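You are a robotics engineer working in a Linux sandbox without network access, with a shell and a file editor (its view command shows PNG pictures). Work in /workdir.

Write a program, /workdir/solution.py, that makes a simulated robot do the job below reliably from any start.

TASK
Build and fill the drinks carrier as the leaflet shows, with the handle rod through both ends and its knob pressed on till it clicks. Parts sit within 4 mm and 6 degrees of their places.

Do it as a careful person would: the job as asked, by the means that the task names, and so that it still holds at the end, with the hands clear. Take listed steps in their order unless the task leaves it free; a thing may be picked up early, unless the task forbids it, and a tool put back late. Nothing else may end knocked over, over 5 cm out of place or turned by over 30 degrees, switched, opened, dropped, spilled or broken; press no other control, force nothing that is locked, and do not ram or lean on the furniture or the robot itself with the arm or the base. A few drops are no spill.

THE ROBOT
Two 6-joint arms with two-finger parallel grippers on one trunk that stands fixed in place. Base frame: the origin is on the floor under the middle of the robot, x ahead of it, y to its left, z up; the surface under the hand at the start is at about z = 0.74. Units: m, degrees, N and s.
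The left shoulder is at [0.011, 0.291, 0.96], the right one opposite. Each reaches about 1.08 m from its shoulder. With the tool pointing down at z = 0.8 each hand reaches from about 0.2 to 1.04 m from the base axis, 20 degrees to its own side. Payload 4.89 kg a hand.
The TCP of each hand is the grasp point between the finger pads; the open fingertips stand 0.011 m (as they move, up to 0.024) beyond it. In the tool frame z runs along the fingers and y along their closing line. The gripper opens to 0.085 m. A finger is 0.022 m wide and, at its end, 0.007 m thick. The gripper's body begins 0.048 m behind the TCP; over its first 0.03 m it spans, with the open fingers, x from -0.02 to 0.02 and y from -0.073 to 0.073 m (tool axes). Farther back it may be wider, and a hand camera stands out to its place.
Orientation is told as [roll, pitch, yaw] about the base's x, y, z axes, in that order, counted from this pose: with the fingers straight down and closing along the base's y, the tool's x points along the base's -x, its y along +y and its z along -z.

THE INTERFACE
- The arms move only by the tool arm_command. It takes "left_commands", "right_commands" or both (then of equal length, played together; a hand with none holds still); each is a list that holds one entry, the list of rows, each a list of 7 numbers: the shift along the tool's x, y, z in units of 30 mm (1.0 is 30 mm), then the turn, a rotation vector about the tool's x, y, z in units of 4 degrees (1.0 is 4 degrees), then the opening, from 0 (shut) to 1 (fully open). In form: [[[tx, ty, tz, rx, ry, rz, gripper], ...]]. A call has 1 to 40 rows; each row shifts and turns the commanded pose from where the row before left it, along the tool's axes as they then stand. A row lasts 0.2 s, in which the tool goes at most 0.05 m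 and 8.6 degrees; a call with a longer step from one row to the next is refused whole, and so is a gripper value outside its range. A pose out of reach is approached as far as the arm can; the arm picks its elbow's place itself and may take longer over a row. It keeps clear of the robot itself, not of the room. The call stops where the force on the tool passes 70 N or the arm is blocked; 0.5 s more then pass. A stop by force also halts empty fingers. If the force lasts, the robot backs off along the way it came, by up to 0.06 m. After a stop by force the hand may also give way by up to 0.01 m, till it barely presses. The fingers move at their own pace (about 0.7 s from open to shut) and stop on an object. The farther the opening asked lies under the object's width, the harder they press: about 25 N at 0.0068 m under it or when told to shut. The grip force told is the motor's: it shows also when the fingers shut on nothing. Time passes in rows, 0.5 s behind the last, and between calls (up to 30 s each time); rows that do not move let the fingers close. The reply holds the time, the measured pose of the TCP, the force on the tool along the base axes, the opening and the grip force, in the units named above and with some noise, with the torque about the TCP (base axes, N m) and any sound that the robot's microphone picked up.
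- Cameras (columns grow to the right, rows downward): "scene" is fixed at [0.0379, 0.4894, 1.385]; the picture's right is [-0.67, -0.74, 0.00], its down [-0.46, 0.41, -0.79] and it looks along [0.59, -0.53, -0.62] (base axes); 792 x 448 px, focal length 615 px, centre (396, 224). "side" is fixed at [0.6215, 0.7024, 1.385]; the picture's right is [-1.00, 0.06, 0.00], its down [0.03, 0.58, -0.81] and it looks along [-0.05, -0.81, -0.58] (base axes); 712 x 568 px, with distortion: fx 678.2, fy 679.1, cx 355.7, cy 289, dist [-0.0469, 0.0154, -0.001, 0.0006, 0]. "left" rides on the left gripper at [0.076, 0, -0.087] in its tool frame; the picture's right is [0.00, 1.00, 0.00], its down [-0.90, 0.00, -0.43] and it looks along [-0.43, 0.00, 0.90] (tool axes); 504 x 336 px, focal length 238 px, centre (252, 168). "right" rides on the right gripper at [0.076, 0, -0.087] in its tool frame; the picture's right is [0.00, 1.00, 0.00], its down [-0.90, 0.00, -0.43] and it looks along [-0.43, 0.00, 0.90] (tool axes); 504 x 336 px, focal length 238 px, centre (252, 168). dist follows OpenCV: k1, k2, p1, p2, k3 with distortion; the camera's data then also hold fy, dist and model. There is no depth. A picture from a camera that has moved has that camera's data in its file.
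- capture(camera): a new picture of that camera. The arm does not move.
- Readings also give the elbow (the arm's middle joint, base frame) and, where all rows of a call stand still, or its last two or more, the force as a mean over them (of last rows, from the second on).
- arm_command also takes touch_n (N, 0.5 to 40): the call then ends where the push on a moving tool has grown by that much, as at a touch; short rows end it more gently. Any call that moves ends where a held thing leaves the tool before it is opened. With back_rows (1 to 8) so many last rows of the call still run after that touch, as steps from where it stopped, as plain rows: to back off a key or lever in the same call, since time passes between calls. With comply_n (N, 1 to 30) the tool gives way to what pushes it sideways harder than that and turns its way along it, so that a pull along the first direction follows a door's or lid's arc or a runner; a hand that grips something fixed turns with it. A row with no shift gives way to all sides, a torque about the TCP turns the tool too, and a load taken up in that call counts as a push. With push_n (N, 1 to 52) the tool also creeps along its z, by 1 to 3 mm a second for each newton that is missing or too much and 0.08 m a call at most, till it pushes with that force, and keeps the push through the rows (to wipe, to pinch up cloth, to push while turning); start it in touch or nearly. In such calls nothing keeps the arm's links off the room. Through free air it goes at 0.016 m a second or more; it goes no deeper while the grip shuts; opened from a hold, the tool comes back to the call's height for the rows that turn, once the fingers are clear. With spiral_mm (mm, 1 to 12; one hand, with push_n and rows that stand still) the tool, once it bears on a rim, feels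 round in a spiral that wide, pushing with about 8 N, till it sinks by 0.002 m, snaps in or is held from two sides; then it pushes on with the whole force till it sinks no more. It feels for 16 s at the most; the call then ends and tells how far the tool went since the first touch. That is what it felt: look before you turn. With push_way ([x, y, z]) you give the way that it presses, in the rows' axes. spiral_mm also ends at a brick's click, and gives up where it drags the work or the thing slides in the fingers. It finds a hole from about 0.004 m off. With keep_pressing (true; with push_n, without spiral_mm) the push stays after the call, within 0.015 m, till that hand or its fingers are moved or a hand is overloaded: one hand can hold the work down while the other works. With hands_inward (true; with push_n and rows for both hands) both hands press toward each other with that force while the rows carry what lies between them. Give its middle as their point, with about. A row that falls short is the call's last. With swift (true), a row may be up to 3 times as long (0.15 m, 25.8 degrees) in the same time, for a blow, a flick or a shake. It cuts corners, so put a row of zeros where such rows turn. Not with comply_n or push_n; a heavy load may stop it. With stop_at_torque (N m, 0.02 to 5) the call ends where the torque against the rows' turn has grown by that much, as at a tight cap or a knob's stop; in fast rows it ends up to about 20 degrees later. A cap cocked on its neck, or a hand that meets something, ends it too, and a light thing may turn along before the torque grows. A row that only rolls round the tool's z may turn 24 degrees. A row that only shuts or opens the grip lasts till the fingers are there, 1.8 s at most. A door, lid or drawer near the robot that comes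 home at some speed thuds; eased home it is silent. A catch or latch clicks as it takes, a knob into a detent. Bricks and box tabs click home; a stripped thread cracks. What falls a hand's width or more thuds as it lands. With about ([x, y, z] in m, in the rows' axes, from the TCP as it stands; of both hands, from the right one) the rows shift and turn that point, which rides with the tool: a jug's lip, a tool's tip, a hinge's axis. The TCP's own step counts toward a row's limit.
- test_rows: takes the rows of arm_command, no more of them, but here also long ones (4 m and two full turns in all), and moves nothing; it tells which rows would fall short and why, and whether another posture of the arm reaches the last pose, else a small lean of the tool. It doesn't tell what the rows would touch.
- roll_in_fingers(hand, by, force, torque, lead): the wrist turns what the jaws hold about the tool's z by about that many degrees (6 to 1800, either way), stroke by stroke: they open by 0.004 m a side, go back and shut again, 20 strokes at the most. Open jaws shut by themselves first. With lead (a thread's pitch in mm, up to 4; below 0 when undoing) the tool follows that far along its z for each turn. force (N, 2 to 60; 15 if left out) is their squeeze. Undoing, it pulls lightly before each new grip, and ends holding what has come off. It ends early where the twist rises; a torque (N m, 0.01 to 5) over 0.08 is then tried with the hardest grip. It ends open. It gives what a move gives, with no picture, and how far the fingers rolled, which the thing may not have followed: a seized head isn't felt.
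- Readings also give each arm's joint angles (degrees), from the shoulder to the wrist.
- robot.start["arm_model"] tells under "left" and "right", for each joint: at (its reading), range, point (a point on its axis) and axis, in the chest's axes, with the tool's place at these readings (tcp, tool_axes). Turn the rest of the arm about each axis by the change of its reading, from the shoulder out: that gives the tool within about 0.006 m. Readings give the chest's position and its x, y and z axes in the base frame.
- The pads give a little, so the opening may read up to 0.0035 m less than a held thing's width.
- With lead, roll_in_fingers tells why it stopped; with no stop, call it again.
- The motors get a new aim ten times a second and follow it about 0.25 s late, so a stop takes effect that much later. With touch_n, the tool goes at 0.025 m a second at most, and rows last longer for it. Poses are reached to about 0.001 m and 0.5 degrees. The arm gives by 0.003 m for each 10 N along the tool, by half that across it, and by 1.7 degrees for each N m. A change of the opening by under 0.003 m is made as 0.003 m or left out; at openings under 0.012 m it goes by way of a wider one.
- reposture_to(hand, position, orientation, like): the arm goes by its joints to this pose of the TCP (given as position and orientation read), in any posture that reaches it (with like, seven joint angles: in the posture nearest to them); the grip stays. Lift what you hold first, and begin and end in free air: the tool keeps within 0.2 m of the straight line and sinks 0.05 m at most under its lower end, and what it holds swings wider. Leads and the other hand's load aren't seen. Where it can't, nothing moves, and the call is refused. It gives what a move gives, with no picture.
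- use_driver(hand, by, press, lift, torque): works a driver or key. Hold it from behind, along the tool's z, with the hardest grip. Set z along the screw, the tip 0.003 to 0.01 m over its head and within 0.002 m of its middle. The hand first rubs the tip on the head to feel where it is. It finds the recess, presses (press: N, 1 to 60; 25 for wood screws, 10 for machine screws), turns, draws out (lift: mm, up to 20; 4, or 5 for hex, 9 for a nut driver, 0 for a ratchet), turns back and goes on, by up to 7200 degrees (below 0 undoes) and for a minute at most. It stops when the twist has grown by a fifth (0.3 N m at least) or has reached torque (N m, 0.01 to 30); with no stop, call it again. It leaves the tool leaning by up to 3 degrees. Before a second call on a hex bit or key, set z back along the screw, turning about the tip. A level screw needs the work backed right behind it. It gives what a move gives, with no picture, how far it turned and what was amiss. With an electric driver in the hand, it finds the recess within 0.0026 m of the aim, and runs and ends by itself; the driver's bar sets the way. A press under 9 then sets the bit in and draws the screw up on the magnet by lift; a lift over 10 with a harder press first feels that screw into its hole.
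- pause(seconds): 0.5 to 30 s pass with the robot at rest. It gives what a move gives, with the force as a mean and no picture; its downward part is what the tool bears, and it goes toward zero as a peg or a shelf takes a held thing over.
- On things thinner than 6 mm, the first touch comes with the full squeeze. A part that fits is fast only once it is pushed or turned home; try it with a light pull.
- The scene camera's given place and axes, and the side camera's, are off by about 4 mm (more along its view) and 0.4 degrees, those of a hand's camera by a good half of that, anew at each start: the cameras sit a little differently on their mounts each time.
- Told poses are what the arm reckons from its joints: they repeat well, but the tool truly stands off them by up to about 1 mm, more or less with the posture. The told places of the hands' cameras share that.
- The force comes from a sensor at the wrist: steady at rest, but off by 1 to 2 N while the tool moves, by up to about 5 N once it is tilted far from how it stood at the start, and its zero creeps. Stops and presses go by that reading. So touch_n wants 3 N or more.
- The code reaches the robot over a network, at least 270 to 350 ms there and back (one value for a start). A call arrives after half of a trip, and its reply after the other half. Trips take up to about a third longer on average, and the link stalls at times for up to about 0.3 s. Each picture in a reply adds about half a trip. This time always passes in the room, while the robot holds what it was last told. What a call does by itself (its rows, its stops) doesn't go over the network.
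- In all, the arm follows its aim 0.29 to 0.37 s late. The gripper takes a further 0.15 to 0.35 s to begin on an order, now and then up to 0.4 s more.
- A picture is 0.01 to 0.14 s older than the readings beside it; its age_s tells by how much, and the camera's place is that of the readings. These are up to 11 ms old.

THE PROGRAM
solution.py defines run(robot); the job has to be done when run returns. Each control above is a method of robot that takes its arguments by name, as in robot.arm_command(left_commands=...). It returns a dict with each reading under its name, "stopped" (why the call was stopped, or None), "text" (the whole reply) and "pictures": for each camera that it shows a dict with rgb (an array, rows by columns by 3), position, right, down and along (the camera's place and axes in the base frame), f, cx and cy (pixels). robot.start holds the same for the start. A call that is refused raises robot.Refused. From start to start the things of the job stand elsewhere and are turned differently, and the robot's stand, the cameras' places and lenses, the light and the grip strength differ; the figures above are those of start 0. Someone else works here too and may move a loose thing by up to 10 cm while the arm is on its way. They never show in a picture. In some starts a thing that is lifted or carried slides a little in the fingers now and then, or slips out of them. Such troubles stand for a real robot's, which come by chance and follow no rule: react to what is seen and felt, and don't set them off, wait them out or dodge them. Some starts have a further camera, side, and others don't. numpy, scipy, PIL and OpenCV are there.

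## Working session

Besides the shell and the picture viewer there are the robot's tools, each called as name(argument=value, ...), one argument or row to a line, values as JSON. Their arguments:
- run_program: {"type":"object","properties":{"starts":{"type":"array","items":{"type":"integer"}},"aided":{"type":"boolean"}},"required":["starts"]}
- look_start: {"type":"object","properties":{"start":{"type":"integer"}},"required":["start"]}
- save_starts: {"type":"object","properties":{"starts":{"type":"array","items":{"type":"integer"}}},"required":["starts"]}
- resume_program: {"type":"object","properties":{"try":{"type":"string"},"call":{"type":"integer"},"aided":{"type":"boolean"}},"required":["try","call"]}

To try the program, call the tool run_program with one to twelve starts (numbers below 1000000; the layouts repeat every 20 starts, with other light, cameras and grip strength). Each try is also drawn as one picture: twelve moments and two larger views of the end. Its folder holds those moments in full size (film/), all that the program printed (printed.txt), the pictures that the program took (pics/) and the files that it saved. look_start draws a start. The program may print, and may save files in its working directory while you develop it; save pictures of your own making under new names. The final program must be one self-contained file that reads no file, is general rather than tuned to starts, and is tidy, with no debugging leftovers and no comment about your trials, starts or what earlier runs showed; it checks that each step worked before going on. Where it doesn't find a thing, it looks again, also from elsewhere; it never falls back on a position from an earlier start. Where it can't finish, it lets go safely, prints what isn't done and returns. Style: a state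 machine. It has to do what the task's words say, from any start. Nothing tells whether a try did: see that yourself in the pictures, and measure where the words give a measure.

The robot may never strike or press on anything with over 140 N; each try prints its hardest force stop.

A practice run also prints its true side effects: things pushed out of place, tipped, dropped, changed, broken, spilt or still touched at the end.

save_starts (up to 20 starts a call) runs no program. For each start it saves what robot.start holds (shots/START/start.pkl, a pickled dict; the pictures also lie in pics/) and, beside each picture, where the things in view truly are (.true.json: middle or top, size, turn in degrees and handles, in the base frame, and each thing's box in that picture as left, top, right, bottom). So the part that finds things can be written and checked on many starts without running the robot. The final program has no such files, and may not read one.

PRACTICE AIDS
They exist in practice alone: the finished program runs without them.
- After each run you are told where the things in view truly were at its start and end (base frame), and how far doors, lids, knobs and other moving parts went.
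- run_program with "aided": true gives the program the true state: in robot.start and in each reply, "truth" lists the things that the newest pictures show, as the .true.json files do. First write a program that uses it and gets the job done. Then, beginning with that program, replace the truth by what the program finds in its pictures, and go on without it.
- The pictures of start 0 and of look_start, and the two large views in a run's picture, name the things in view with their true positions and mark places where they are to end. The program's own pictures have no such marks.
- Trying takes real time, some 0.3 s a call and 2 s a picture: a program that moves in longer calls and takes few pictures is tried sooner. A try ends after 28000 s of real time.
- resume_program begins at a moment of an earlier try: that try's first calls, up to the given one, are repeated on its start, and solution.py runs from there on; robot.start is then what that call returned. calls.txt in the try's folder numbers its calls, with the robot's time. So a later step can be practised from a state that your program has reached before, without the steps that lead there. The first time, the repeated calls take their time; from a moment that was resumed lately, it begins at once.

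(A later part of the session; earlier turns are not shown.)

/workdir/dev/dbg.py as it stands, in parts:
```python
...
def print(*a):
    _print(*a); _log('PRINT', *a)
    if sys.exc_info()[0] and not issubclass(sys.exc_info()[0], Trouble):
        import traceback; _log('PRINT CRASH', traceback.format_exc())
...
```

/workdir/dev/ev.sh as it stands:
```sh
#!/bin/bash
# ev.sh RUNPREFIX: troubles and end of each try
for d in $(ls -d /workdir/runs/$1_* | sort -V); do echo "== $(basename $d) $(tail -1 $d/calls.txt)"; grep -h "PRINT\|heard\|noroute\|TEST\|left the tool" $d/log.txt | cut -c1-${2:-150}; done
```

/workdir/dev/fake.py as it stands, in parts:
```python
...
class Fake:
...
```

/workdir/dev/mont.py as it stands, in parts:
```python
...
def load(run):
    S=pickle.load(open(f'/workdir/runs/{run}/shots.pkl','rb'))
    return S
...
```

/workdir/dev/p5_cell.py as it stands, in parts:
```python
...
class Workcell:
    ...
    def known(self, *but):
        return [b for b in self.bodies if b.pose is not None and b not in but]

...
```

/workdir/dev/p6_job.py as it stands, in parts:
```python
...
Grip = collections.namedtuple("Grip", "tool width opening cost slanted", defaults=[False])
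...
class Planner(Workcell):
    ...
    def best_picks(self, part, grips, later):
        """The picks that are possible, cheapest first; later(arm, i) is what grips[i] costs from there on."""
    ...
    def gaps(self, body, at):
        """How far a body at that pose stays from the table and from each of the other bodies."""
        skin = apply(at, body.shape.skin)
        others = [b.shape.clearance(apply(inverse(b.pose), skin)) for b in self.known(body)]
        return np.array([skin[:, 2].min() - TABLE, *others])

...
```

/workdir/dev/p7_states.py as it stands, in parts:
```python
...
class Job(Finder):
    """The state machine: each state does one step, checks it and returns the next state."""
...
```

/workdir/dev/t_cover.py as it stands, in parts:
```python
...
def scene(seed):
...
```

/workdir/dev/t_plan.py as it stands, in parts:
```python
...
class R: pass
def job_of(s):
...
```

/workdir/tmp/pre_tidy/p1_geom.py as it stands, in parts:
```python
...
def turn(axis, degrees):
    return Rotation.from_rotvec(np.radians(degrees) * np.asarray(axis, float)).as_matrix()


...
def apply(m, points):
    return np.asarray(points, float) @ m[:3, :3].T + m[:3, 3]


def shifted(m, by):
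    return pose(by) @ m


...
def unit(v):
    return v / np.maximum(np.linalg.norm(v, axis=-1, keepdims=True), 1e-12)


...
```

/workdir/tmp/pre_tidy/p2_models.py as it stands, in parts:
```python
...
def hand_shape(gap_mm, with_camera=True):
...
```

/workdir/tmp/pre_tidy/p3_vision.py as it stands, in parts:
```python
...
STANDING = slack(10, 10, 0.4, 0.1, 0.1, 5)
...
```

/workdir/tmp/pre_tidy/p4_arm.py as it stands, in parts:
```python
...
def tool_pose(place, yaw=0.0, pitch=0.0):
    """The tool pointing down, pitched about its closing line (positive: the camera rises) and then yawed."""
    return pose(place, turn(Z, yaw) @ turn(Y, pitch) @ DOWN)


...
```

run_program(
  starts=[104,111,112,134,137,127],
  aided=true,
)

```text
start 104: the program ran to its end; ended at 1384 s after 558 calls; force stops 0; side effects: none; picture: runs/023_start104/film.png
truly, at the start (base frame, m): drinks carrier middle [0.569, 0.092, 0.824], turned 22.0 degrees; short divider middle [0.635, -0.133, 0.779], turned -87.0 degrees; long divider middle [0.649, 0.361, 0.779], turned -91.0 degrees; zobo bottle middle [0.568, 0.432, 0.81], turned 50.0 degrees; zobo bottle middle [0.548, 0.315, 0.81], turned -91.0 degrees; kunu bottle middle [0.487, -0.108, 0.81], turned -110.0 degrees; kunu bottle middle [0.571, -0.206, 0.81], turned -67.0 degrees; handle rod middle [0.438, 0.367, 0.771], turned -1.0 degrees; end knob middle [0.422, -0.114, 0.771], turned 3.0 degrees; knob board middle [0.525, -0.139, 0.753], turned -87.0 degrees; handle board middle [0.539, 0.364, 0.754], turned -91.0 degrees; carrier leaflet middle [0.85, 0.287, 0.873], turned -92.0 degrees
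truly, at the end (base frame, m): drinks carrier middle [0.569, 0.092, 0.824], turned 23.0 degrees; short divider middle [0.569, 0.091, 0.778], turned 112.0 degrees; long divider middle [0.569, 0.091, 0.778], turned 23.0 degrees; zobo bottle middle [0.59, 0.137, 0.809], turned 14.0 degrees; zobo bottle middle [0.549, 0.046, 0.809], turned -103.0 degrees; kunu bottle middle [0.521, 0.109, 0.809], turned -84.0 degrees; kunu bottle middle [0.616, 0.074, 0.809], turned -47.0 degrees; handle rod middle [0.567, 0.091, 0.889], turned 113.0 degrees; end knob middle [0.654, 0.127, 0.889], turned 121.0 degrees
carry: the short divider slipped out of the fingers
carry: the long divider slipped out of the fingers
carry: the end knob slipped out of the fingers
The carrier is built and filled.

start 111: the program ran to its end; ended at 1211 s after 518 calls; force stops 0; side effects: none; picture: runs/023_start111/film.png
truly, at the start (base frame, m): drinks carrier middle [0.523, 0.123, 0.824], turned 39.0 degrees; short divider middle [0.595, -0.14, 0.779], turned -90.0 degrees; long divider middle [0.591, 0.36, 0.779], turned -91.0 degrees; zobo bottle middle [0.481, 0.447, 0.81], turned -34.0 degrees; zobo bottle middle [0.439, 0.335, 0.81], turned 79.0 degrees; kunu bottle middle [0.509, -0.131, 0.81], turned 76.0 degrees; kunu bottle middle [0.454, -0.217, 0.81], turned 27.0 degrees; handle rod middle [0.38, 0.366, 0.771], turned -1.0 degrees; end knob middle [0.383, -0.11, 0.771], turned 0.0 degrees; knob board middle [0.485, -0.14, 0.753], turned -90.0 degrees; carrier leaflet middle [0.792, 0.283, 0.873], turned -92.0 degrees; handle board middle [0.481, 0.362, 0.754], turned -91.0 degrees
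truly, at the end (base frame, m): drinks carrier middle [0.523, 0.123, 0.824], turned 39.0 degrees; short divider middle [0.523, 0.122, 0.778], turned -51.0 degrees; long divider middle [0.523, 0.122, 0.778], turned 39.0 degrees; zobo bottle middle [0.515, 0.073, 0.809], turned 160.0 degrees; zobo bottle middle [0.53, 0.172, 0.809], turned 89.0 degrees; kunu bottle middle [0.473, 0.126, 0.809], turned 82.0 degrees; kunu bottle middle [0.573, 0.121, 0.809], turned 66.0 degrees; handle rod middle [0.524, 0.124, 0.889], turned -51.0 degrees; end knob middle [0.452, 0.064, 0.889], turned -51.0 degrees; handle board middle [0.481, 0.362, 0.754], turned -91.0 degrees; knob board middle [0.485, -0.14, 0.753], turned -90.0 degrees
grasp: the left arm fell short (injected)
carry: the zobo bottle slipped out of the fingers
grasp: the end knob slipped out of the fingers
The carrier is built and filled.

start 112: the program ran to its end; ended at 1121 s after 471 calls; force stops 0; side effects: none; picture: runs/023_start112/film.png
truly, at the start (base frame, m): drinks carrier middle [0.491, 0.117, 0.824], turned -91.0 degrees; short divider middle [0.59, -0.141, 0.779], turned -87.0 degrees; long divider middle [0.584, 0.363, 0.779], turned -90.0 degrees; zobo bottle middle [0.442, 0.373, 0.81], turned -140.0 degrees; zobo bottle middle [0.522, 0.329, 0.81], turned 176.0 degrees; kunu bottle middle [0.52, -0.097, 0.81], turned 129.0 degrees; kunu bottle middle [0.522, -0.189, 0.81], turned -110.0 degrees; handle rod middle [0.373, 0.365, 0.771], turned 0.0 degrees; end knob middle [0.376, -0.122, 0.771], turned 3.0 degrees; carrier leaflet middle [0.77, 0.331, 0.873], turned -83.0 degrees; handle board middle [0.474, 0.364, 0.754], turned -90.0 degrees; knob board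 middle [0.48, -0.146, 0.753], turned -87.0 degrees
truly, at the end (base frame, m): drinks carrier middle [0.49, 0.117, 0.824], turned -90.0 degrees; short divider middle [0.49, 0.117, 0.778], turned 180.0 degrees; long divider middle [0.49, 0.116, 0.778], turned -90.0 degrees; zobo bottle middle [0.457, 0.154, 0.809], turned 128.0 degrees; zobo bottle middle [0.524, 0.079, 0.809], turned 85.0 degrees; kunu bottle middle [0.525, 0.153, 0.809], turned 98.0 degrees; kunu bottle middle [0.457, 0.081, 0.809], turned -20.0 degrees; handle rod middle [0.49, 0.119, 0.889], turned 0.0 degrees; end knob middle [0.49, 0.025, 0.889], turned 0.0 degrees; handle board middle [0.474, 0.364, 0.754], turned -90.0 degrees; knob board middle [0.48, -0.146, 0.753], turned -87.0 degrees
grasp: the zobo bottle slipped out of the fingers
The carrier is built and filled.

start 134: the program ran to its end; ended at 1236 s after 403 calls; force stops 0; side effects: none; picture: runs/023_start134/film.png
truly, at the start (base frame, m): drinks carrier middle [0.485, 0.132, 0.824], turned -95.0 degrees; short divider middle [0.596, -0.169, 0.779], turned -105.0 degrees; long divider middle [0.595, 0.36, 0.779], turned -90.0 degrees; zobo bottle middle [0.478, 0.431, 0.81], turned 113.0 degrees; zobo bottle middle [0.533, 0.353, 0.81], turned 77.0 degrees; kunu bottle middle [0.478, -0.118, 0.81], turned -50.0 degrees; kunu bottle middle [0.494, -0.22, 0.81], turned 78.0 degrees; handle rod middle [0.384, 0.361, 0.771], turned 0.0 degrees; end knob middle [0.399, -0.085, 0.771], turned -15.0 degrees; handle board middle [0.485, 0.36, 0.754], turned -90.0 degrees; knob board middle [0.49, -0.141, 0.753], turned -105.0 degrees; carrier leaflet middle [0.764, 0.298, 0.873], turned -94.0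 degrees
truly, at the end (base frame, m): drinks carrier middle [0.485, 0.132, 0.824], turned -95.0 degrees; short divider middle [0.484, 0.132, 0.778], turned 175.0 degrees; long divider middle [0.602, 0.209, 0.756], turned -42.0 degrees; zobo bottle middle [0.478, 0.431, 0.81], turned 113.0 degrees; zobo bottle middle [0.533, 0.353, 0.81], turned 77.0 degrees; kunu bottle middle [0.478, -0.118, 0.81], turned -50.0 degrees; kunu bottle middle [0.494, -0.22, 0.81], turned 78.0 degrees; handle rod middle [0.384, 0.361, 0.771], turned 0.0 degrees; end knob middle [0.399, -0.085, 0.771], turned -15.0 degrees; handle board middle [0.485, 0.36, 0.754], turned -90.0 degrees; knob board middle [0.49, -0.141, 0.753], turned -105.0 degrees
grasp: the short divider slipped out of the fingers
carry: the long divider slipped out of the fingers
drag: no grip suits the long divider
drag: no grip suits the long divider
drag: no grip suits the long divider
drag: no grip suits the long divider
drag: no grip suits the long divider
drag: no grip suits the long divider
drag: no grip suits the long divider
drag: no grip suits the long divider
drag: no grip suits the long divider
Not done: long divider not built in; zobo bottle not built in; zobo bottle not built in; kunu bottle not built in; kunu bottle not built in; handle rod not built in; end knob not built in.

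start 137: the program ran to its end; ended at 1802 s after 735 calls; force stops 0; side effects: none; picture: runs/023_start137/film.png
truly, at the start (base frame, m): drinks carrier middle [0.529, 0.089, 0.824], turned -11.0 degrees; short divider middle [0.57, -0.171, 0.779], turned -98.0 degrees; long divider middle [0.611, 0.344, 0.779], turned -99.0 degrees; zobo bottle middle [0.516, 0.44, 0.81], turned 5.0 degrees; zobo bottle middle [0.505, 0.312, 0.81], turned -99.0 degrees; kunu bottle middle [0.477, -0.11, 0.81], turned -98.0 degrees; kunu bottle middle [0.474, -0.233, 0.81], turned 136.0 degrees; handle rod middle [0.402, 0.377, 0.771], turned -9.0 degrees; end knob middle [0.363, -0.113, 0.771], turned -7.0 degrees; handle board middle [0.502, 0.361, 0.754], turned -99.0 degrees; carrier leaflet middle [0.843, 0.344, 0.873], turned -79.0 degrees; knob board middle [0.461, -0.157, 0.753], turned -98.0 degrees
truly, at the end (base frame, m): drinks carrier middle [0.529, 0.09, 0.824], turned -12.0 degrees; short divider middle [0.529, 0.09, 0.778], turned -102.0 degrees; long divider middle [0.529, 0.09, 0.778], turned -12.0 degrees; zobo bottle middle [0.487, 0.063, 0.809], turned -37.0 degrees; zobo bottle middle [0.573, 0.115, 0.809], turned -108.0 degrees; kunu bottle middle [0.559, 0.049, 0.809], turned -111.0 degrees; kunu bottle middle [0.499, 0.129, 0.809], turned -47.0 degrees; handle rod middle [0.526, 0.09, 0.889], turned 78.0 degrees; end knob middle [0.619, 0.071, 0.889], turned -102.0 degrees; knob board middle [0.461, -0.157, 0.753], turned -98.0 degrees; handle board middle [0.502, 0.361, 0.754], turned -99.0 degrees
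carry: the short divider slipped out of the fingers
carry: the long divider slipped out of the fingers
grasp: the zobo bottle slipped out of the fingers
grasp: the kunu bottle slipped out of the fingers
carry: the kunu bottle slipped out of the fingers
carry: the handle rod slipped out of the fingers
grasp: the end knob slipped out of the fingers
The carrier is built and filled.

start 127: the program ran to its end; ended at 1211 s after 499 calls; force stops 0; side effects: none; picture: runs/023_start127/film.png
truly, at the start (base frame, m): drinks carrier middle [0.48, 0.031, 0.824], turned -144.0 degrees; short divider middle [0.579, -0.246, 0.779], turned -96.0 degrees; long divider middle [0.583, 0.283, 0.779], turned -87.0 degrees; zobo bottle middle [0.514, 0.35, 0.81], turned -9.0 degrees; zobo bottle middle [0.52, 0.237, 0.81], turned 114.0 degrees; kunu bottle middle [0.447, -0.196, 0.81], turned -153.0 degrees; kunu bottle middle [0.492, -0.32, 0.81], turned -120.0 degrees; handle rod middle [0.373, 0.272, 0.771], turned 3.0 degrees; end knob middle [0.371, -0.195, 0.771], turned -5.0 degrees; handle board middle [0.474, 0.276, 0.754], turned -87.0 degrees; carrier leaflet middle [0.789, 0.252, 0.873], turned -103.0 degrees; knob board middle [0.47, -0.235, 0.753], turned -96.0 degrees
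truly, at the end (base frame, m): drinks carrier middle [0.482, 0.033, 0.824], turned -144.0 degrees; short divider middle [0.483, 0.033, 0.778], turned 126.0 degrees; long divider middle [0.483, 0.033, 0.778], turned 36.0 degrees; zobo bottle middle [0.471, -0.017, 0.809], turned -3.0 degrees; zobo bottle middle [0.492, 0.082, 0.809], turned 123.0 degrees; kunu bottle middle [0.532, 0.027, 0.809], turned -115.0 degrees; kunu bottle middle [0.433, 0.038, 0.809], turned -86.0 degrees; handle rod middle [0.485, 0.035, 0.889], turned -54.0 degrees; end knob middle [0.41, -0.021, 0.889], turned -54.0 degrees; handle board middle [0.474, 0.276, 0.754], turned -87.0 degrees; knob board middle [0.47, -0.235, 0.753], turned -96.0 degrees
grasp: the kunu bottle slipped out of the fingers
grasp: the handle rod slipped out of the fingers
The carrier is built and filled.
```

```bash
cd /workdir/dev; ./ev.sh 023 200; grep -l "leant\|hardest press\|CRASH" ../runs/023_*/log.txt; grep -h "leant\|hardest press\|CRASH" ../runs/023_*/log.txt | cut -c1-250
```

```text
== 023_start104 558 1383.8 s arm_command
[47 117s] PRINT INJECTED short divider 12
[48 122s] PRINT carry: the short divider slipped out of the fingers
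[148 379s] PRINT INJECTED long divider 2
[149 383s] PRINT carry: the long divider slipped out of the fingers
[469 1140s] PRINT INJECTED end knob 9
[470 1146s] PRINT carry: the end knob slipped out of the fingers
[545 1355s]   move left {} F [16.6, 7.2, -0.7] gap 0.0276 heard: snap
[558 1384s] PRINT The carrier is built and filled.
== 023_start111 518 1210.9 s arm_command
[79 195s] PRINT INJECTED long divider 2
[80 198s] PRINT grasp: the left arm fell short (injected)
[180 399s] PRINT INJECTED zobo bottle 0
[181 403s] PRINT carry: the zobo bottle slipped out of the fingers
[435 993s] PRINT INJECTED end knob 5
[436 997s] PRINT grasp: the end knob slipped out of the fingers
[505 1183s]   move left {} F [11.3, 9.1, 0.4] gap 0.0 heard: snap
[518 1211s] PRINT The carrier is built and filled.
== 023_start112 471 1120.8 s arm_command
[178 428s] PRINT INJECTED zobo bottle 5
[179 433s] PRINT grasp: the zobo bottle slipped out of the fingers
[458 1086s]   move left {} F [-0.4, 15.2, 1.8] gap 0.0 heard: snap
[471 1121s] PRINT The carrier is built and filled.
== 023_start127 499 1211.2 s arm_command
[264 602s] PRINT INJECTED kunu bottle 4
[265 607s] PRINT grasp: the kunu bottle slipped out of the fingers
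[341 803s] PRINT INJECTED handle rod 3
[342 807s] PRINT grasp: the handle rod slipped out of the fingers
[486 1181s]   move left {} F [15.6, 10.4, 0.4] gap 0.0 heard: snap
[499 1211s] PRINT The carrier is built and filled.
== 023_start134 403 1236.3 s arm_command
[45 109s] PRINT INJECTED short divider 6
[46 113s] PRINT grasp: the short divider slipped out of the fingers
[124 321s] PRINT INJECTED long divider 13
[125 327s] PRINT carry: the long divider slipped out of the fingers
[155 419s] PRINT drag: no grip suits the long divider
[188 548s] PRINT drag: no grip suits the long divider
[218 651s] PRINT drag: no grip suits the long divider
[247 742s] PRINT drag: no grip suits the long divider
[276 832s] PRINT drag: no grip suits the long divider
[305 928s] PRINT drag: no grip suits the long divider
[334 1022s] PRINT drag: no grip suits the long divider
[364 1120s] PRINT drag: no grip suits the long divider
[393 1210s] PRINT drag: no grip suits the long divider
[403 1236s] PRINT Not done: long divider not built in; zobo bottle not built in; zobo bottle not built in; kunu bottle not built in; kunu bottle not built in; handle rod not built in; end knob not bui
== 023_start137 735 1802.1 s arm_command
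[47 117s]   move right {} F [0.4, -0.3, 0.4] gap 0.0 heard: thud | stopped in row 12 (right hand): the held thing left the tool
[47 117s] PRINT carry: the short divider slipped out of the fingers
[144 357s]   move left {} F [-0.8, 0.6, -0.2] gap 0.0 heard: thud | stopped in row 13 (left hand): the held thing left the tool
[144 357s] PRINT carry: the long divider slipped out of the fingers
[248 611s] PRINT INJECTED zobo bottle 6
[249 616s] PRINT grasp: the zobo bottle slipped out of the fingers
[362 849s] PRINT INJECTED kunu bottle 3
[363 853s] PRINT grasp: the kunu bottle slipped out of the fingers
[429 990s] PRINT INJECTED kunu bottle 15
[430 997s] PRINT carry: the kunu bottle slipped out of the fingers
[523 1241s] PRINT INJECTED handle rod 1
[524 1246s] PRINT carry: the handle rod slipped out of the fingers
[645 1567s] PRINT INJECTED end knob 3
[646 1571s] PRINT grasp: the end knob slipped out of the fingers
[722 1772s]   move left {} F [-14.6, 2.2, 3.1] gap 0.0 heard: snap
[735 1802s] PRINT The carrier is built and filled.
```

View /workdir/runs/023_start134/film.png

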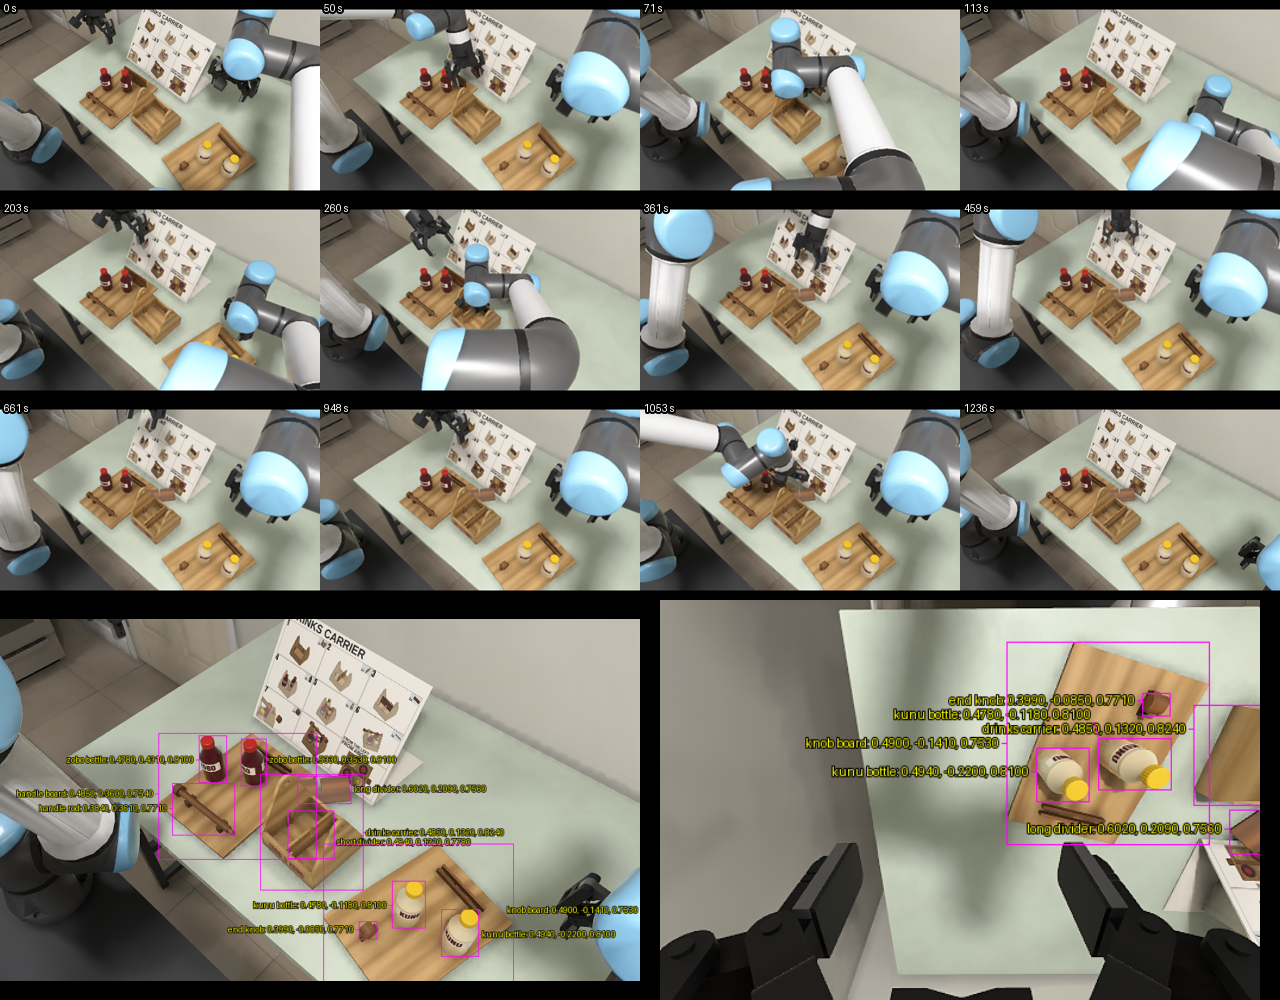

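```bash
cd /workdir/dev; sed -n '/INJECTED long/,/^\[190 /p' ../runs/023_start134/log.txt | cut -c1-200 | head -50; cat off.py; cat t_drag.py | head -30; cat resume.py
```

```text
[124 321s] PRINT INJECTED long divider 13
[125 327s]       truth long divider [0.602, 0.209, 0.756] yaw -42.0 tilt 116
[125 327s]   move left {} F [1.7, -0.2, 0.7] gap 0.0 
[125 327s] PRINT carry: the long divider slipped out of the fingers
[125 327s] RECOVER long divider  cpu 85
[125 327s] SURVEY long divider  cpu 85
[134 343s] SEEK long divider  cpu 86
[143 365s]   cand#18 long divider v[24, 25, 26, 27, 28, 29, 30] 0.79/1266 moved [-0.  0.  0.] [0. 0. 0.] err [-1.  -0.3 -1.2] tilt 117.0/116
[143 365s]   cand#19 long divider v[24, 25, 26, 27, 28, 29, 30] 0.46/870 moved [-0. -0.  0.] [0. 0. 0.] err [-17.6 155.7  23.1] tilt 0.0/116
[149 394s]   cand#20 long divider v[31, 32, 28, 29, 30] 0.76/945 moved [ 0. -0. -0.] [0. 0. 0.] err [-0.9 -0.2 -0.8] tilt 116.2/116
[149 394s] FETCH long divider  cpu 121
[155 419s]   fit#21 long divider v[33, 34] 0.72/395 moved [-0.   0.1  0.3] [ 0.5 -0.2 -0.1] err [-0.9 -0.1  0.5] tilt 116.8/116
[155 419s] GRASP long divider  cpu 123
[155 419s] DRAG long divider  cpu 124
[155 419s] PRINT drag: no grip suits the long divider
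[155 419s] RECOVER long divider  cpu 128
[156 427s] SURVEY long divider  cpu 128
[164 442s] SEEK long divider  cpu 130
[173 464s]   cand#22 long divider v[35, 36, 37, 38, 39, 40, 41] 0.79/1288 moved [0. 0. 0.] [0. 0. 0.] err [-1.  -0.4 -1.2] tilt 116.4/116
[180 506s]   cand#23 long divider v[42, 43, 39, 40, 41] 0.78/995 moved [0. 0. 0.] [0. 0. 0.] err [-1.   0.  -0.6] tilt 116.4/116
[180 506s] FETCH long divider  cpu 165
[188 548s]   fit#24 long divider v[44, 45] 0.81/404 moved [-0.1 -0.  -1.1] [-0.1  0.  -0. ] err [-1.2 -0.  -0.6] tilt 116.3/116
[188 548s] GRASP long divider  cpu 168
[188 548s] DRAG long divider  cpu 169
[188 548s] PRINT drag: no grip suits the long divider
[188 548s] RECOVER long divider  cpu 172
[189 556s] SURVEY long divider  cpu 172
[197 572s] SEEK long divider  cpu 174
[206 596s]   cand#25 long divider v[46, 47, 48, 49, 50, 51, 52] 0.78/1265 moved [-0.  0.  0.] [0. 0. 0.] err [-1.1 -0.4 -1.1] tilt 116.6/116
[212 628s]   cand#26 long divider v[53, 54, 50, 51, 52] 0.76/978 moved [ 0. -0.  0.] [0. 0. 0.] err [-0.7 -0.7 -0.7] tilt 116.3/116
[212 628s] FETCH long divider  cpu 212
[218 651s]   fit#27 long divider v[55, 56] 0.77/409 moved [ 0.3  0.1 -0.7] [ 0.1  0.2 -0. ] err [-0.4 -0.6 -0.4] tilt 116.3/116
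[218 651s] GRASP long divider  cpu 214
[218 651s] DRAG long divider  cpu 215
[218 651s] PRINT drag: no grip suits the long divider
[218 651s] RECOVER long divider  cpu 218
[218 651s] SURVEY long divider  cpu 218
[226 670s] SEEK long divider  cpu 220
[235 693s]   cand#28 long divider v[57, 58, 59, 60, 61, 62, 63] 0.79/1285 moved [ 0. -0.  0.] [0. 0. 0.] err [-1.  -0.5 -1. ] tilt 116.4/116
[241 720s]   cand#29 long divider v[64, 65, 61, 62, 63] 0.77/1001 moved [0. 0. 0.] [0. 0. 0.] err [-0.6 -0.5 -0.5] tilt 116.3/116
[241 720s] FETCH long divider  cpu 252
[247 742s]   fit#30 long divider v[66, 67] 0.77/409 moved [ 0.1 -0.2 -1.9] [ 0.1  0.1 -0. ] err [-0.5 -0.7 -0.5] tilt 116.3/116
[247 742s] GRASP long divider  cpu 255
[247 742s] DRAG long divider  cpu 256
[247 742s] PRINT drag: no grip suits the long divider
[247 742s] RECOVER long divider  cpu 260
[247 742s] SURVEY long divider  cpu 260
[255 762s] SEEK long divider  cpu 261
[264 786s]   cand#31 long divider v[68, 69, 70, 71, 72, 73, 74] 0.79/1266 moved [-0.  0. -0.] [0. 0. 0.] err [-1.  -0.5 -1. ] tilt 116.6/116
[270 811s]   cand#32 long divider v[75, 76, 72, 73, 74] 0.77/979 moved [0. 0. 0.] [0. 0. 0.] err [-0.6 -0.6 -0.9] tilt 116.2/116
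import sys,time,json,glob,copy,os; sys.path.insert(0,'/workdir/dev')
for _f in ('p1_geom','p2_models','p4_arm','p3_vision','p5_cell','p6_job','p6b_find','p7_states'): exec(compile(open(f'/workdir/dev/{_f}.py').read(),_f,'exec'))
from mont import *
np.set_printoptions(precision=2,suppress=True,linewidth=200)
class R: pass
_J={}
def job(run):
    if run not in _J:
        r=R(); r.start=pickle.load(open(f'/workdir/runs/{run}/start.pkl','rb')); _J[run]=Job(r)
    return _J[run]
def mkview(j,d):
    arms={a.name:copy.copy(a) for a in j.arms}
    for n,(t,g) in d['tools'].items(): arms[n].reading=t; arms[n].tool_offset=np.zeros(3); arms[n].camera_offset=np.zeros(3); arms[n].gap=g
    a=arms[d['arm']]; a.mount=d['mount']; T=d['told']
    return View(dict(rgb=cv2.imdecode(d['rgb'],1),position=T[:3,3],right=T[:3,0],down=T[:3,1],along=T[:3,2]),a,list(arms.values()))
def view(run,n): return mkview(job(run),pickle.load(open(f'/workdir/runs/{run}/v{n:03d}.pkl','rb')))
def case(run,k):
    j=job(run); d=pickle.load(open(f'/workdir/runs/{run}/f{k:03d}.pkl','rb'))
    B=[copy.copy(b) for b in j.bodies]
    for b,p in zip(B,d['poses']): b.pose=p
    d['body']=B[d['i']]; d['others']=[b for b in B if b is not d['body'] and b.pose is not None]; d['V']=[view(run,v) for v in d['views']]; d['B']=B; d['G']=Guess(d['body'],*d['guess'])
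    return d
def cases(pattern,name=''):
    for f in sorted(glob.glob(f'/workdir/runs/{pattern}/f*.pkl')):
        run,k=f.split('/')[-2],int(f[-7:-4])
        if name in job(run).bodies[pickle.load(open(f,'rb'))['i']].name: yield run,k,case(run,k)
def overlay(v,body,at,others,size=420,dots=True):
    c=v.project(apply(at,body.shape.vertices)); lo,hi=c.min(0),c.max(0); m=np.clip((lo+hi)/2,0,v.arm.size); half=np.clip((hi-lo).max()/2+14,30,170); s=size/2/half
    M=np.array([[s,0,size/2-s*m[0]],[0,s,size/2-s*m[1]]])
    im=cv2.warpAffine((255*(v.rgb/255.)**.7).astype(np.uint8),M,(size,size),flags=cv2.INTER_CUBIC)
    P,uv,n=v.edges_of(body,at,others)
    if len(P) and dots:
        off,w=v.match(uv,n,1.5)
        for p,ww,o in zip(uv,w,off): cv2.circle(im,tuple(np.round((M@[*p,1])*16).astype(int).tolist()),18,(0,60,255) if ww>.2 and abs(o)<1 else (255,0,255),-1,cv2.LINE_AA,4)
    return im
if __name__=='__main__':
    ims=[];L=[]; run=None
    for a in sys.argv[1:]:
        if 'start' in a: run=a; continue
        raw=a.endswith('r'); d=case(run,int(a.rstrip('r')))
        for v in d['V']:
            ims.append(overlay(v,d["body"],d['found'],d['others'],dots=not raw)); L.append(a)
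    mont(ims,4 if len(ims)>6 else min(3,len(ims)) if len(ims)!=4 else 2,'/workdir/tmp/a.jpg',1.0 if len(ims)<7 else .9,L)
from fake import *
import dd,os
n=int(sys.argv[1])
run_,k=dd.ALL[n]; D=pickle.load(open(f'/workdir/runs/{run_}/drops.pkl','rb')); d=D[k]; s=int(run_[9:]); good=pickle.load(open(f'/workdir/tmp/good{n}.pkl','rb'))
j=job_of(s); j.far_side=j.leaflet.pose[0,3]+.2
for b,p in zip(j.bodies[:5],d['poses']): b.pose=p
part=j.bodies[d['i']]
for q in j.parts[:j.parts.index(part)]:
    q.seat=j.free_seats(q)[0]; q.pose=j.carrier.pose@q.seat
part.pose=good
print(good, j.gaps(part,good))
skin=apply(shifted(good,.003*Z),part.shape.skin)
print([(b.name,round(1000*b.shape.clearance(apply(inverse(b.pose),skin)),1)) for b in j.known(part)])
im=np.full((700,900,3),255,np.uint8)
P=lambda p:np.round(np.c_[450-p[:,1]*700,780-p[:,0]*700]).astype(np.int32)
for b in j.known():
    for h in b.shape.hulls: cv2.polylines(im,[cv2.convexHull(P(apply(b.pose,h.points)))],True,(0,0,255) if b is part else (0,0,0))
cv2.imwrite(f'/workdir/tmp/map{n}.png',im)
# resume.py RUN CALL [state]: builds a solution.py that goes on from that call of that run
import sys,pickle,subprocess,zlib,base64
run,call=sys.argv[1],int(sys.argv[2]); subprocess.run(['/workdir/dev/build.sh'])
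S=pickle.load(open(f'/workdir/runs/{run}/states.pkl','rb'))[call]; S['start']=pickle.load(open(f'/workdir/runs/{run}/start.pkl','rb'))
blob=base64.b64encode(zlib.compress(pickle.dumps(S))).decode()
s=open('/workdir/solution.py').read().replace('_RESUME = None',f'import zlib, base64\n_RESUME = {(run,call,sys.argv[3] if len(sys.argv)>3 else None)!r}\n_RESUME_DATA = pickle.loads(zlib.decompress(base64.b64decode("{blob}")))')
open('/workdir/solution.py','w').write(s); print(S['state'])
```

```bash
cd /workdir/dev; cat > st.py <<'EOF'
# loads the job's state at a call of a run, on the kinematic stand-in
from fake import *
import __main__; __main__.Grip=Grip
def load_state(run,call):
    r=R(); r.start=pickle.load(open(f'/workdir/runs/{run}/start.pkl','rb')); j=Job(r); j.robot=Fake(j,r.start)
    SS=pickle.load(open(f'/workdir/runs/{run}/states.pkl','rb')); S=SS[max(k for k in SS if k<=call)]
    def dec(e): return j.bodies[e[1]] if e[0]=='B' else j.arms[e[1]] if e[0]=='A' else Grip(*[dec(x) for x in e[1]]) if e[0]=='P' else STANDING if e[0]=='S' else e[1]
    for o,d in [(j,S['job'])]+list(zip(j.bodies,S['bodies']))+list(zip(j.arms,S['arms'])):
        for k,e in d.items(): setattr(o,k,dec(e))
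    return j,S['state']
def plan_map(j,part,tools=(),name='map',scale=1400):
    im=np.full((800,900,3),255,np.uint8); c=part.middle
    P=lambda p:np.round(np.c_[450-(p[:,1]-c[1])*scale,400-(p[:,0]-c[0])*scale]).astype(np.int32)
    for b in j.known():
        for h in b.shape.hulls: cv2.polylines(im,[cv2.convexHull(P(apply(b.pose,h.points)))],True,(0,0,255) if b is part else (0,0,0))
    for t,g in tools:
        for h in hand_shape(g).hulls: cv2.polylines(im,[cv2.convexHull(P(apply(t,h.points)))],True,(255,0,0))
    cv2.imwrite(f'/workdir/tmp/{name}.png',im)
EOF
cat > t_x.py <<'EOF'
from st import *
j,state=load_state('023_start134',155); print(state); part=j.part
print(part.pose, [(b.name,round(1000*g,1)) for b,g in zip(j.known(part),j.gaps(part,part.pose)[1:])],j.gaps(part,part.pose)[0])
plan_map(j,part)
start=part.pose; ahead=unit(start[:3,0]*[1,1,0])
least = min(0.002, j.gaps(part, shifted(start, 0.002 * Z)).min() - 0.001)
print('least',least)
for angle in range(0,360,15):
    d=turn(Z,angle)@ahead
    g=[j.gaps(part,shifted(start,d*s+.003*Z)).min() for s in np.arange(.01,.16,.01)]
    print(angle,np.round(d[:2],2),np.round(1000*np.array(g)).astype(int))
EOF
python t_x.py
```

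```text
grasp
[[-0.747  0.299 -0.594  0.601]
 [ 0.665  0.337 -0.667  0.209]
 [ 0.001 -0.893 -0.45   0.757]
 [ 0.     0.     0.     1.   ]] [('trunk', np.float64(60.0)), ('carrier', np.float64(1.4)), ('leaflet', np.float64(4.0)), ('handle board', np.float64(0.4)), ('knob board', np.float64(60.0)), ('short divider', np.float64(47.4)), ('zobo bottle', np.float64(58.9)), ('zobo bottle', np.float64(60.0)), ('kunu bottle', np.float64(60.0)), ('kunu bottle', np.float64(60.0)), ('handle rod', np.float64(60.0)), ('end knob', np.float64(60.0))] 0.0031054248057547085
least 0.00041708985985304623
0 [-0.75  0.66] [ 1 -3 -3 -3 -3 -3 -3 -3 -3 -3 -3 -3 -3 -3 -3]
15 [-0.89  0.45] [-1 -1 -3 -4 -4 -4 -3 -4 -4 -3 -4 -3 -3 -3 -3]
30 [-0.98  0.2 ] [-3 -4 -3 -3 -4 -4 -4 -4 -4 -3 -4 -4 -3 -4 -3]
45 [-1.   -0.06] [-2 -3 -4 -4 -4 -4 -4 -4 -4 -4 -4 -4 -4 -4 -4]
60 [-0.95 -0.31] [-3 -3 -3 -4 -4 -3 -4 -4 -4 -4 -4 -4 -4 -4 -4]
75 [-0.84 -0.55] [-3 -3 -4 -4 -4 -4 -4 -4 -4 -4 -4 -4 -4 -4 -4]
90 [-0.66 -0.75] [-3 -4 -3 -4 -4 -4 -4 -4 -4 -4 -4 -3 -3 -4 -4]
105 [-0.45 -0.89] [-4 -4 -3 -4 -4 -4 -4 -4 -4 -4 -4 -4 -4 -3 -4]
120 [-0.2  -0.98] [-3 -3 -3 -4 -4 -3 -4 -4 -4 -4 -3 -4 -3 -4 -4]
135 [ 0.06 -1.  ] [-1 -3 -3 -4 -3 -3 -4 -4 -4 -4 -4 -3 -4 -4 -4]
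150 [ 0.31 -0.95] [ 0 -3 -3 -3 -4 -4 -4 -3 -1  0  0  0  0  0  1]
165 [ 0.55 -0.84] [ 0 -4 -2 -4 -3 -1 -2 -1 -2 -1 -2 -1 -1 -1 -1]
180 [ 0.75 -0.66] [-1 -7 -7 -6 -7 -5 -6 -4 -6 -4 -6 -5 -7 -7 -8]
195 [ 0.89 -0.45] [ -2 -10 -13 -14 -14 -17 -18 -18 -21 -22 -24 -27 -28 -31 -32]
210 [ 0.98 -0.2 ] [ -3 -12 -18 -20 -23 -25 -29 -32 -35 -35 -36 -36 -36 -36 -36]
225 [1.   0.06] [ -3 -12 -20 -27 -31 -32 -34 -34 -36 -36 -36 -36 -36 -36 -36]
240 [0.95 0.31] [ -2 -10 -19 -27 -35 -36 -36 -36 -36 -36 -36 -36 -36 -36 -36]
255 [0.84 0.55] [ -1  -8 -15 -22 -29 -36 -36 -36 -36 -36 -36 -36 -36 -36 -36]
270 [0.66 0.75] [  0  -5 -10 -16 -21 -26 -32 -36 -36 -36 -36 -36 -36 -36 -36]
285 [0.45 0.89] [ -1  -3  -4  -8 -11 -14 -18 -21 -25 -28 -31 -35 -36 -36 -36]
300 [0.2  0.98] [ -2  -3  -3  -3  -3  -3  -3  -4  -5  -6  -7  -8 -10 -11 -12]
315 [-0.06  1.  ] [ -2  -3  -3  -3  -3  -3  -3  -5 -13 -13 -10  -9  -6  -3  -3]
330 [-0.31  0.95] [ -2  -3  -3  -3  -3  -3  -9 -18 -21 -21 -18 -17 -16 -13 -11]
345 [-0.55  0.84] [ -1  -3  -3  -3  -3  -3  -6 -12 -15 -18 -19 -22 -23 -24 -22]
```

View /workdir/tmp/map.png

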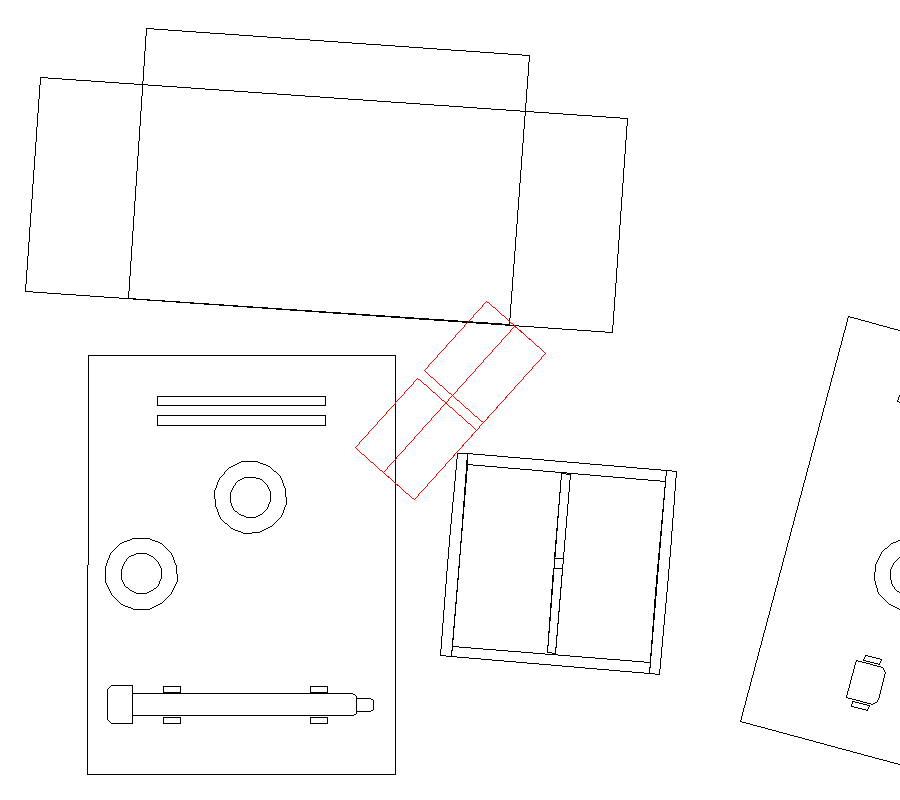

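```bash
cd /workdir/dev; cat > hard.py <<'EOF'
from st import *
import t_cover
def hard(name):
    if isinstance(name,tuple): j,_=load_state(*name); return j,j.part
    s,prepare=t_cover.scene(name); j=job_of(s); j.robot=Fake(j,j.robot.start); j.site=(j.knob_board.pose+j.handle_board.pose)[:2,3]/2; j.calibrated=True
    for a in j.arms: a.aim=a.reading=tool_pose((.45,.2*a.side,1.2),0,-5)
    pp=j.plan_pick; j.plan_pick=lambda p:None; prepare(j); del j.plan_pick
    j.part=j.parts[[0,1,2,5,6,7,7,7][name%8]]; return j,j.part
EOF
grep -n "DRAG" ../runs/022_start133/log.txt | head -3
cat > t_x.py <<'EOF'
from hard import *
for name in [('023_start134',155),7,18,23,31,57,58,74,81,94]:
    j,part=hard(name); t0=time.time()
    picks=list(itertools.islice(j.best_picks(part,part.holds+part.rescues,lambda a,i:0),30))
    print(name,part.name,len(picks),f'{time.time()-t0:.1f}s',flush=True)
    plan_map(j,part,name=f'map_{name if isinstance(name,int) else 134}')
ims=[cv2.resize(cv2.imread(f'/workdir/tmp/map_{n}.png')[100:700,150:750],(400,400),interpolation=cv2.INTER_AREA) for n in (7,18,23,31,57,58,74,81,94)]
cv2.imwrite('/workdir/tmp/map.png',np.vstack([np.hstack(ims[i:i+3]) for i in (0,3,6)]))
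EOF
python t_x.py; grep -n "DRAG" -A8 ../runs/022_start133/log.txt | cut -c1-200 | head -40
```

```text
389:[577 1410s] DRAG end knob  cpu 325
400:[612 1521s] DRAG end knob  cpu 356
411:[647 1631s] DRAG end knob  cpu 389
('023_start134', 155) long divider 0 0.5s
7 end knob 18 2.7s
18 zobo bottle 0 0.5s
23 end knob 8 2.7s
31 end knob 2 1.1s
57 long divider 0 0.7s
58 zobo bottle 0 0.6s
74 zobo bottle 0 0.6s
81 long divider 0 0.6s
94 end knob 18 3.5s
389:[577 1410s] DRAG end knob  cpu 325
390-[577 1410s]   plan right grasp [0. 0. 7.] [ 0.8 -1.   0.  71.6] room 7.0
391-[580 1431s]   move right {'touch_n': 3} F [-0.1, -0.1, 2.8] gap 0.0 stopped in row 18 (right hand): the force on the tool changed by as much as was asked
392-[580 1431s]   feel right off [-2.9  0.6 -7. ] [0.1 0.3 0.3] stopped
393-[582 1438s] SURVEY end knob  cpu 331
394-[591 1453s] SEEK end knob  cpu 332
395-[600 1476s]   cand#116 end knob v[151, 152, 153, 154, 155, 156, 157] 0.83/611 moved [0. 0. 0.] [0. 0. 0.] err [ 0.3 -0.3  0.6] tilt 1.3/180
396-[606 1499s]   cand#117 end knob v[158, 159, 155, 156, 157] 0.85/467 moved [0. 0. 0.] [0. 0. 0.] err [ 0.1 -0.4  0.2] tilt 0.8/180
397-[606 1499s] FETCH end knob  cpu 354
--
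400:[612 1521s] DRAG end knob  cpu 356
401-[612 1521s]   plan right grasp [0. 0. 7.] [ 0.3 -0.5  0.  61.2] room 6.9
402-[615 1543s]   move right {'touch_n': 3} F [0.0, 0.1, 3.4] gap 0.0 stopped in row 18 (right hand): the force on the tool changed by as much as was asked
403-[615 1543s]   feel right off [-2.8  0.4 -7.6] [-0.1 -0.1 -0. ] stopped
404-[617 1550s] SURVEY end knob  cpu 362
405-[626 1564s] SEEK end knob  cpu 364
406-[635 1587s]   cand#119 end knob v[162, 163, 164, 165, 166, 167, 168] 0.83/610 moved [ 0. -0.  0.] [0. 0. 0.] err [ 0.4 -0.2  1. ] tilt 1.7/180
407-[641 1611s]   cand#120 end knob v[169, 170, 166, 167, 168] 0.85/466 moved [0. 0. 0.] [0. 0. 0.] err [ 0.3 -0.4  0.2] tilt 0.3/180
408-[641 1611s] FETCH end knob  cpu 386
--
411:[647 1631s] DRAG end knob  cpu 389
412-[647 1631s]   plan right grasp [0. 0. 7.] [ 0.9  0.4 -0.  28.8] room 5.2
413-[650 1655s]   move right {'touch_n': 3} F [-0.5, 0.2, 3.6] gap 0.0 stopped in row 18 (right hand): the force on the tool changed by as much as was asked
414-[650 1655s]   feel right off [-3.1  0.6 -7.1] [ 0.1 -0.2 -0.1] stopped
415-[651 1658s]       truth end knob [0.511, -0.036, 0.751] yaw 66.0 tilt 180
416-[652 1662s] SURVEY end knob  cpu 398
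417-[661 1676s] SEEK end knob  cpu 400
418-[670 1700s]   cand#122 end knob v[173, 174, 175, 176, 177, 178, 179] 0.83/602 moved [ 0. -0.  0.] [0. 0. 0.] err [ 1.  -0.7  0.2] tilt 1.4/180
419-[676 1725s]   cand#123 end knob v[180, 181, 177, 178, 179] 0.87/465 moved [0. 0. 0.] [0. 0. 0.] err [ 0.7 -0.8  0.6] tilt 0.4/180
--
423:[682 1748s] DRAG end knob  cpu 427
424-[682 1748s]   plan right grasp [0. 0. 7.] [ 0.6 -0.8  0.  63.4] room 6.7
425-[685 1770s]   move right {'touch_n': 3} F [-0.4, -0.2, 3.4] gap 0.0 stopped in row 18 (right hand): the force on the tool changed by as much as was asked
426-[685 1770s]   feel right off [-2.7 -0.6 -7.5] [-0.  -0.  -0.1] stopped
427-[686 1774s]       truth end knob [0.513, -0.036, 0.751] yaw 69.0 tilt 180
428-[687 1777s] SURVEY end knob  cpu 434
429-[696 1792s] SEEK end knob  cpu 435
430-[705 1815s]   cand#125 end knob v[184, 185, 186, 187, 188, 189, 190] 0.82/595 moved [-0.  0.  0.] [0. 0. 0.] err [ 0.8 -0.3  0.6] tilt 1.4/180
431-[711 1838s]   cand#126 end knob v[191, 192, 188, 189, 190] 0.83/463 moved [ 0.  0. -0.] [0. 0. 0.] err [ 0.6 -0.4  0.4] tilt 0.6/180
--
```

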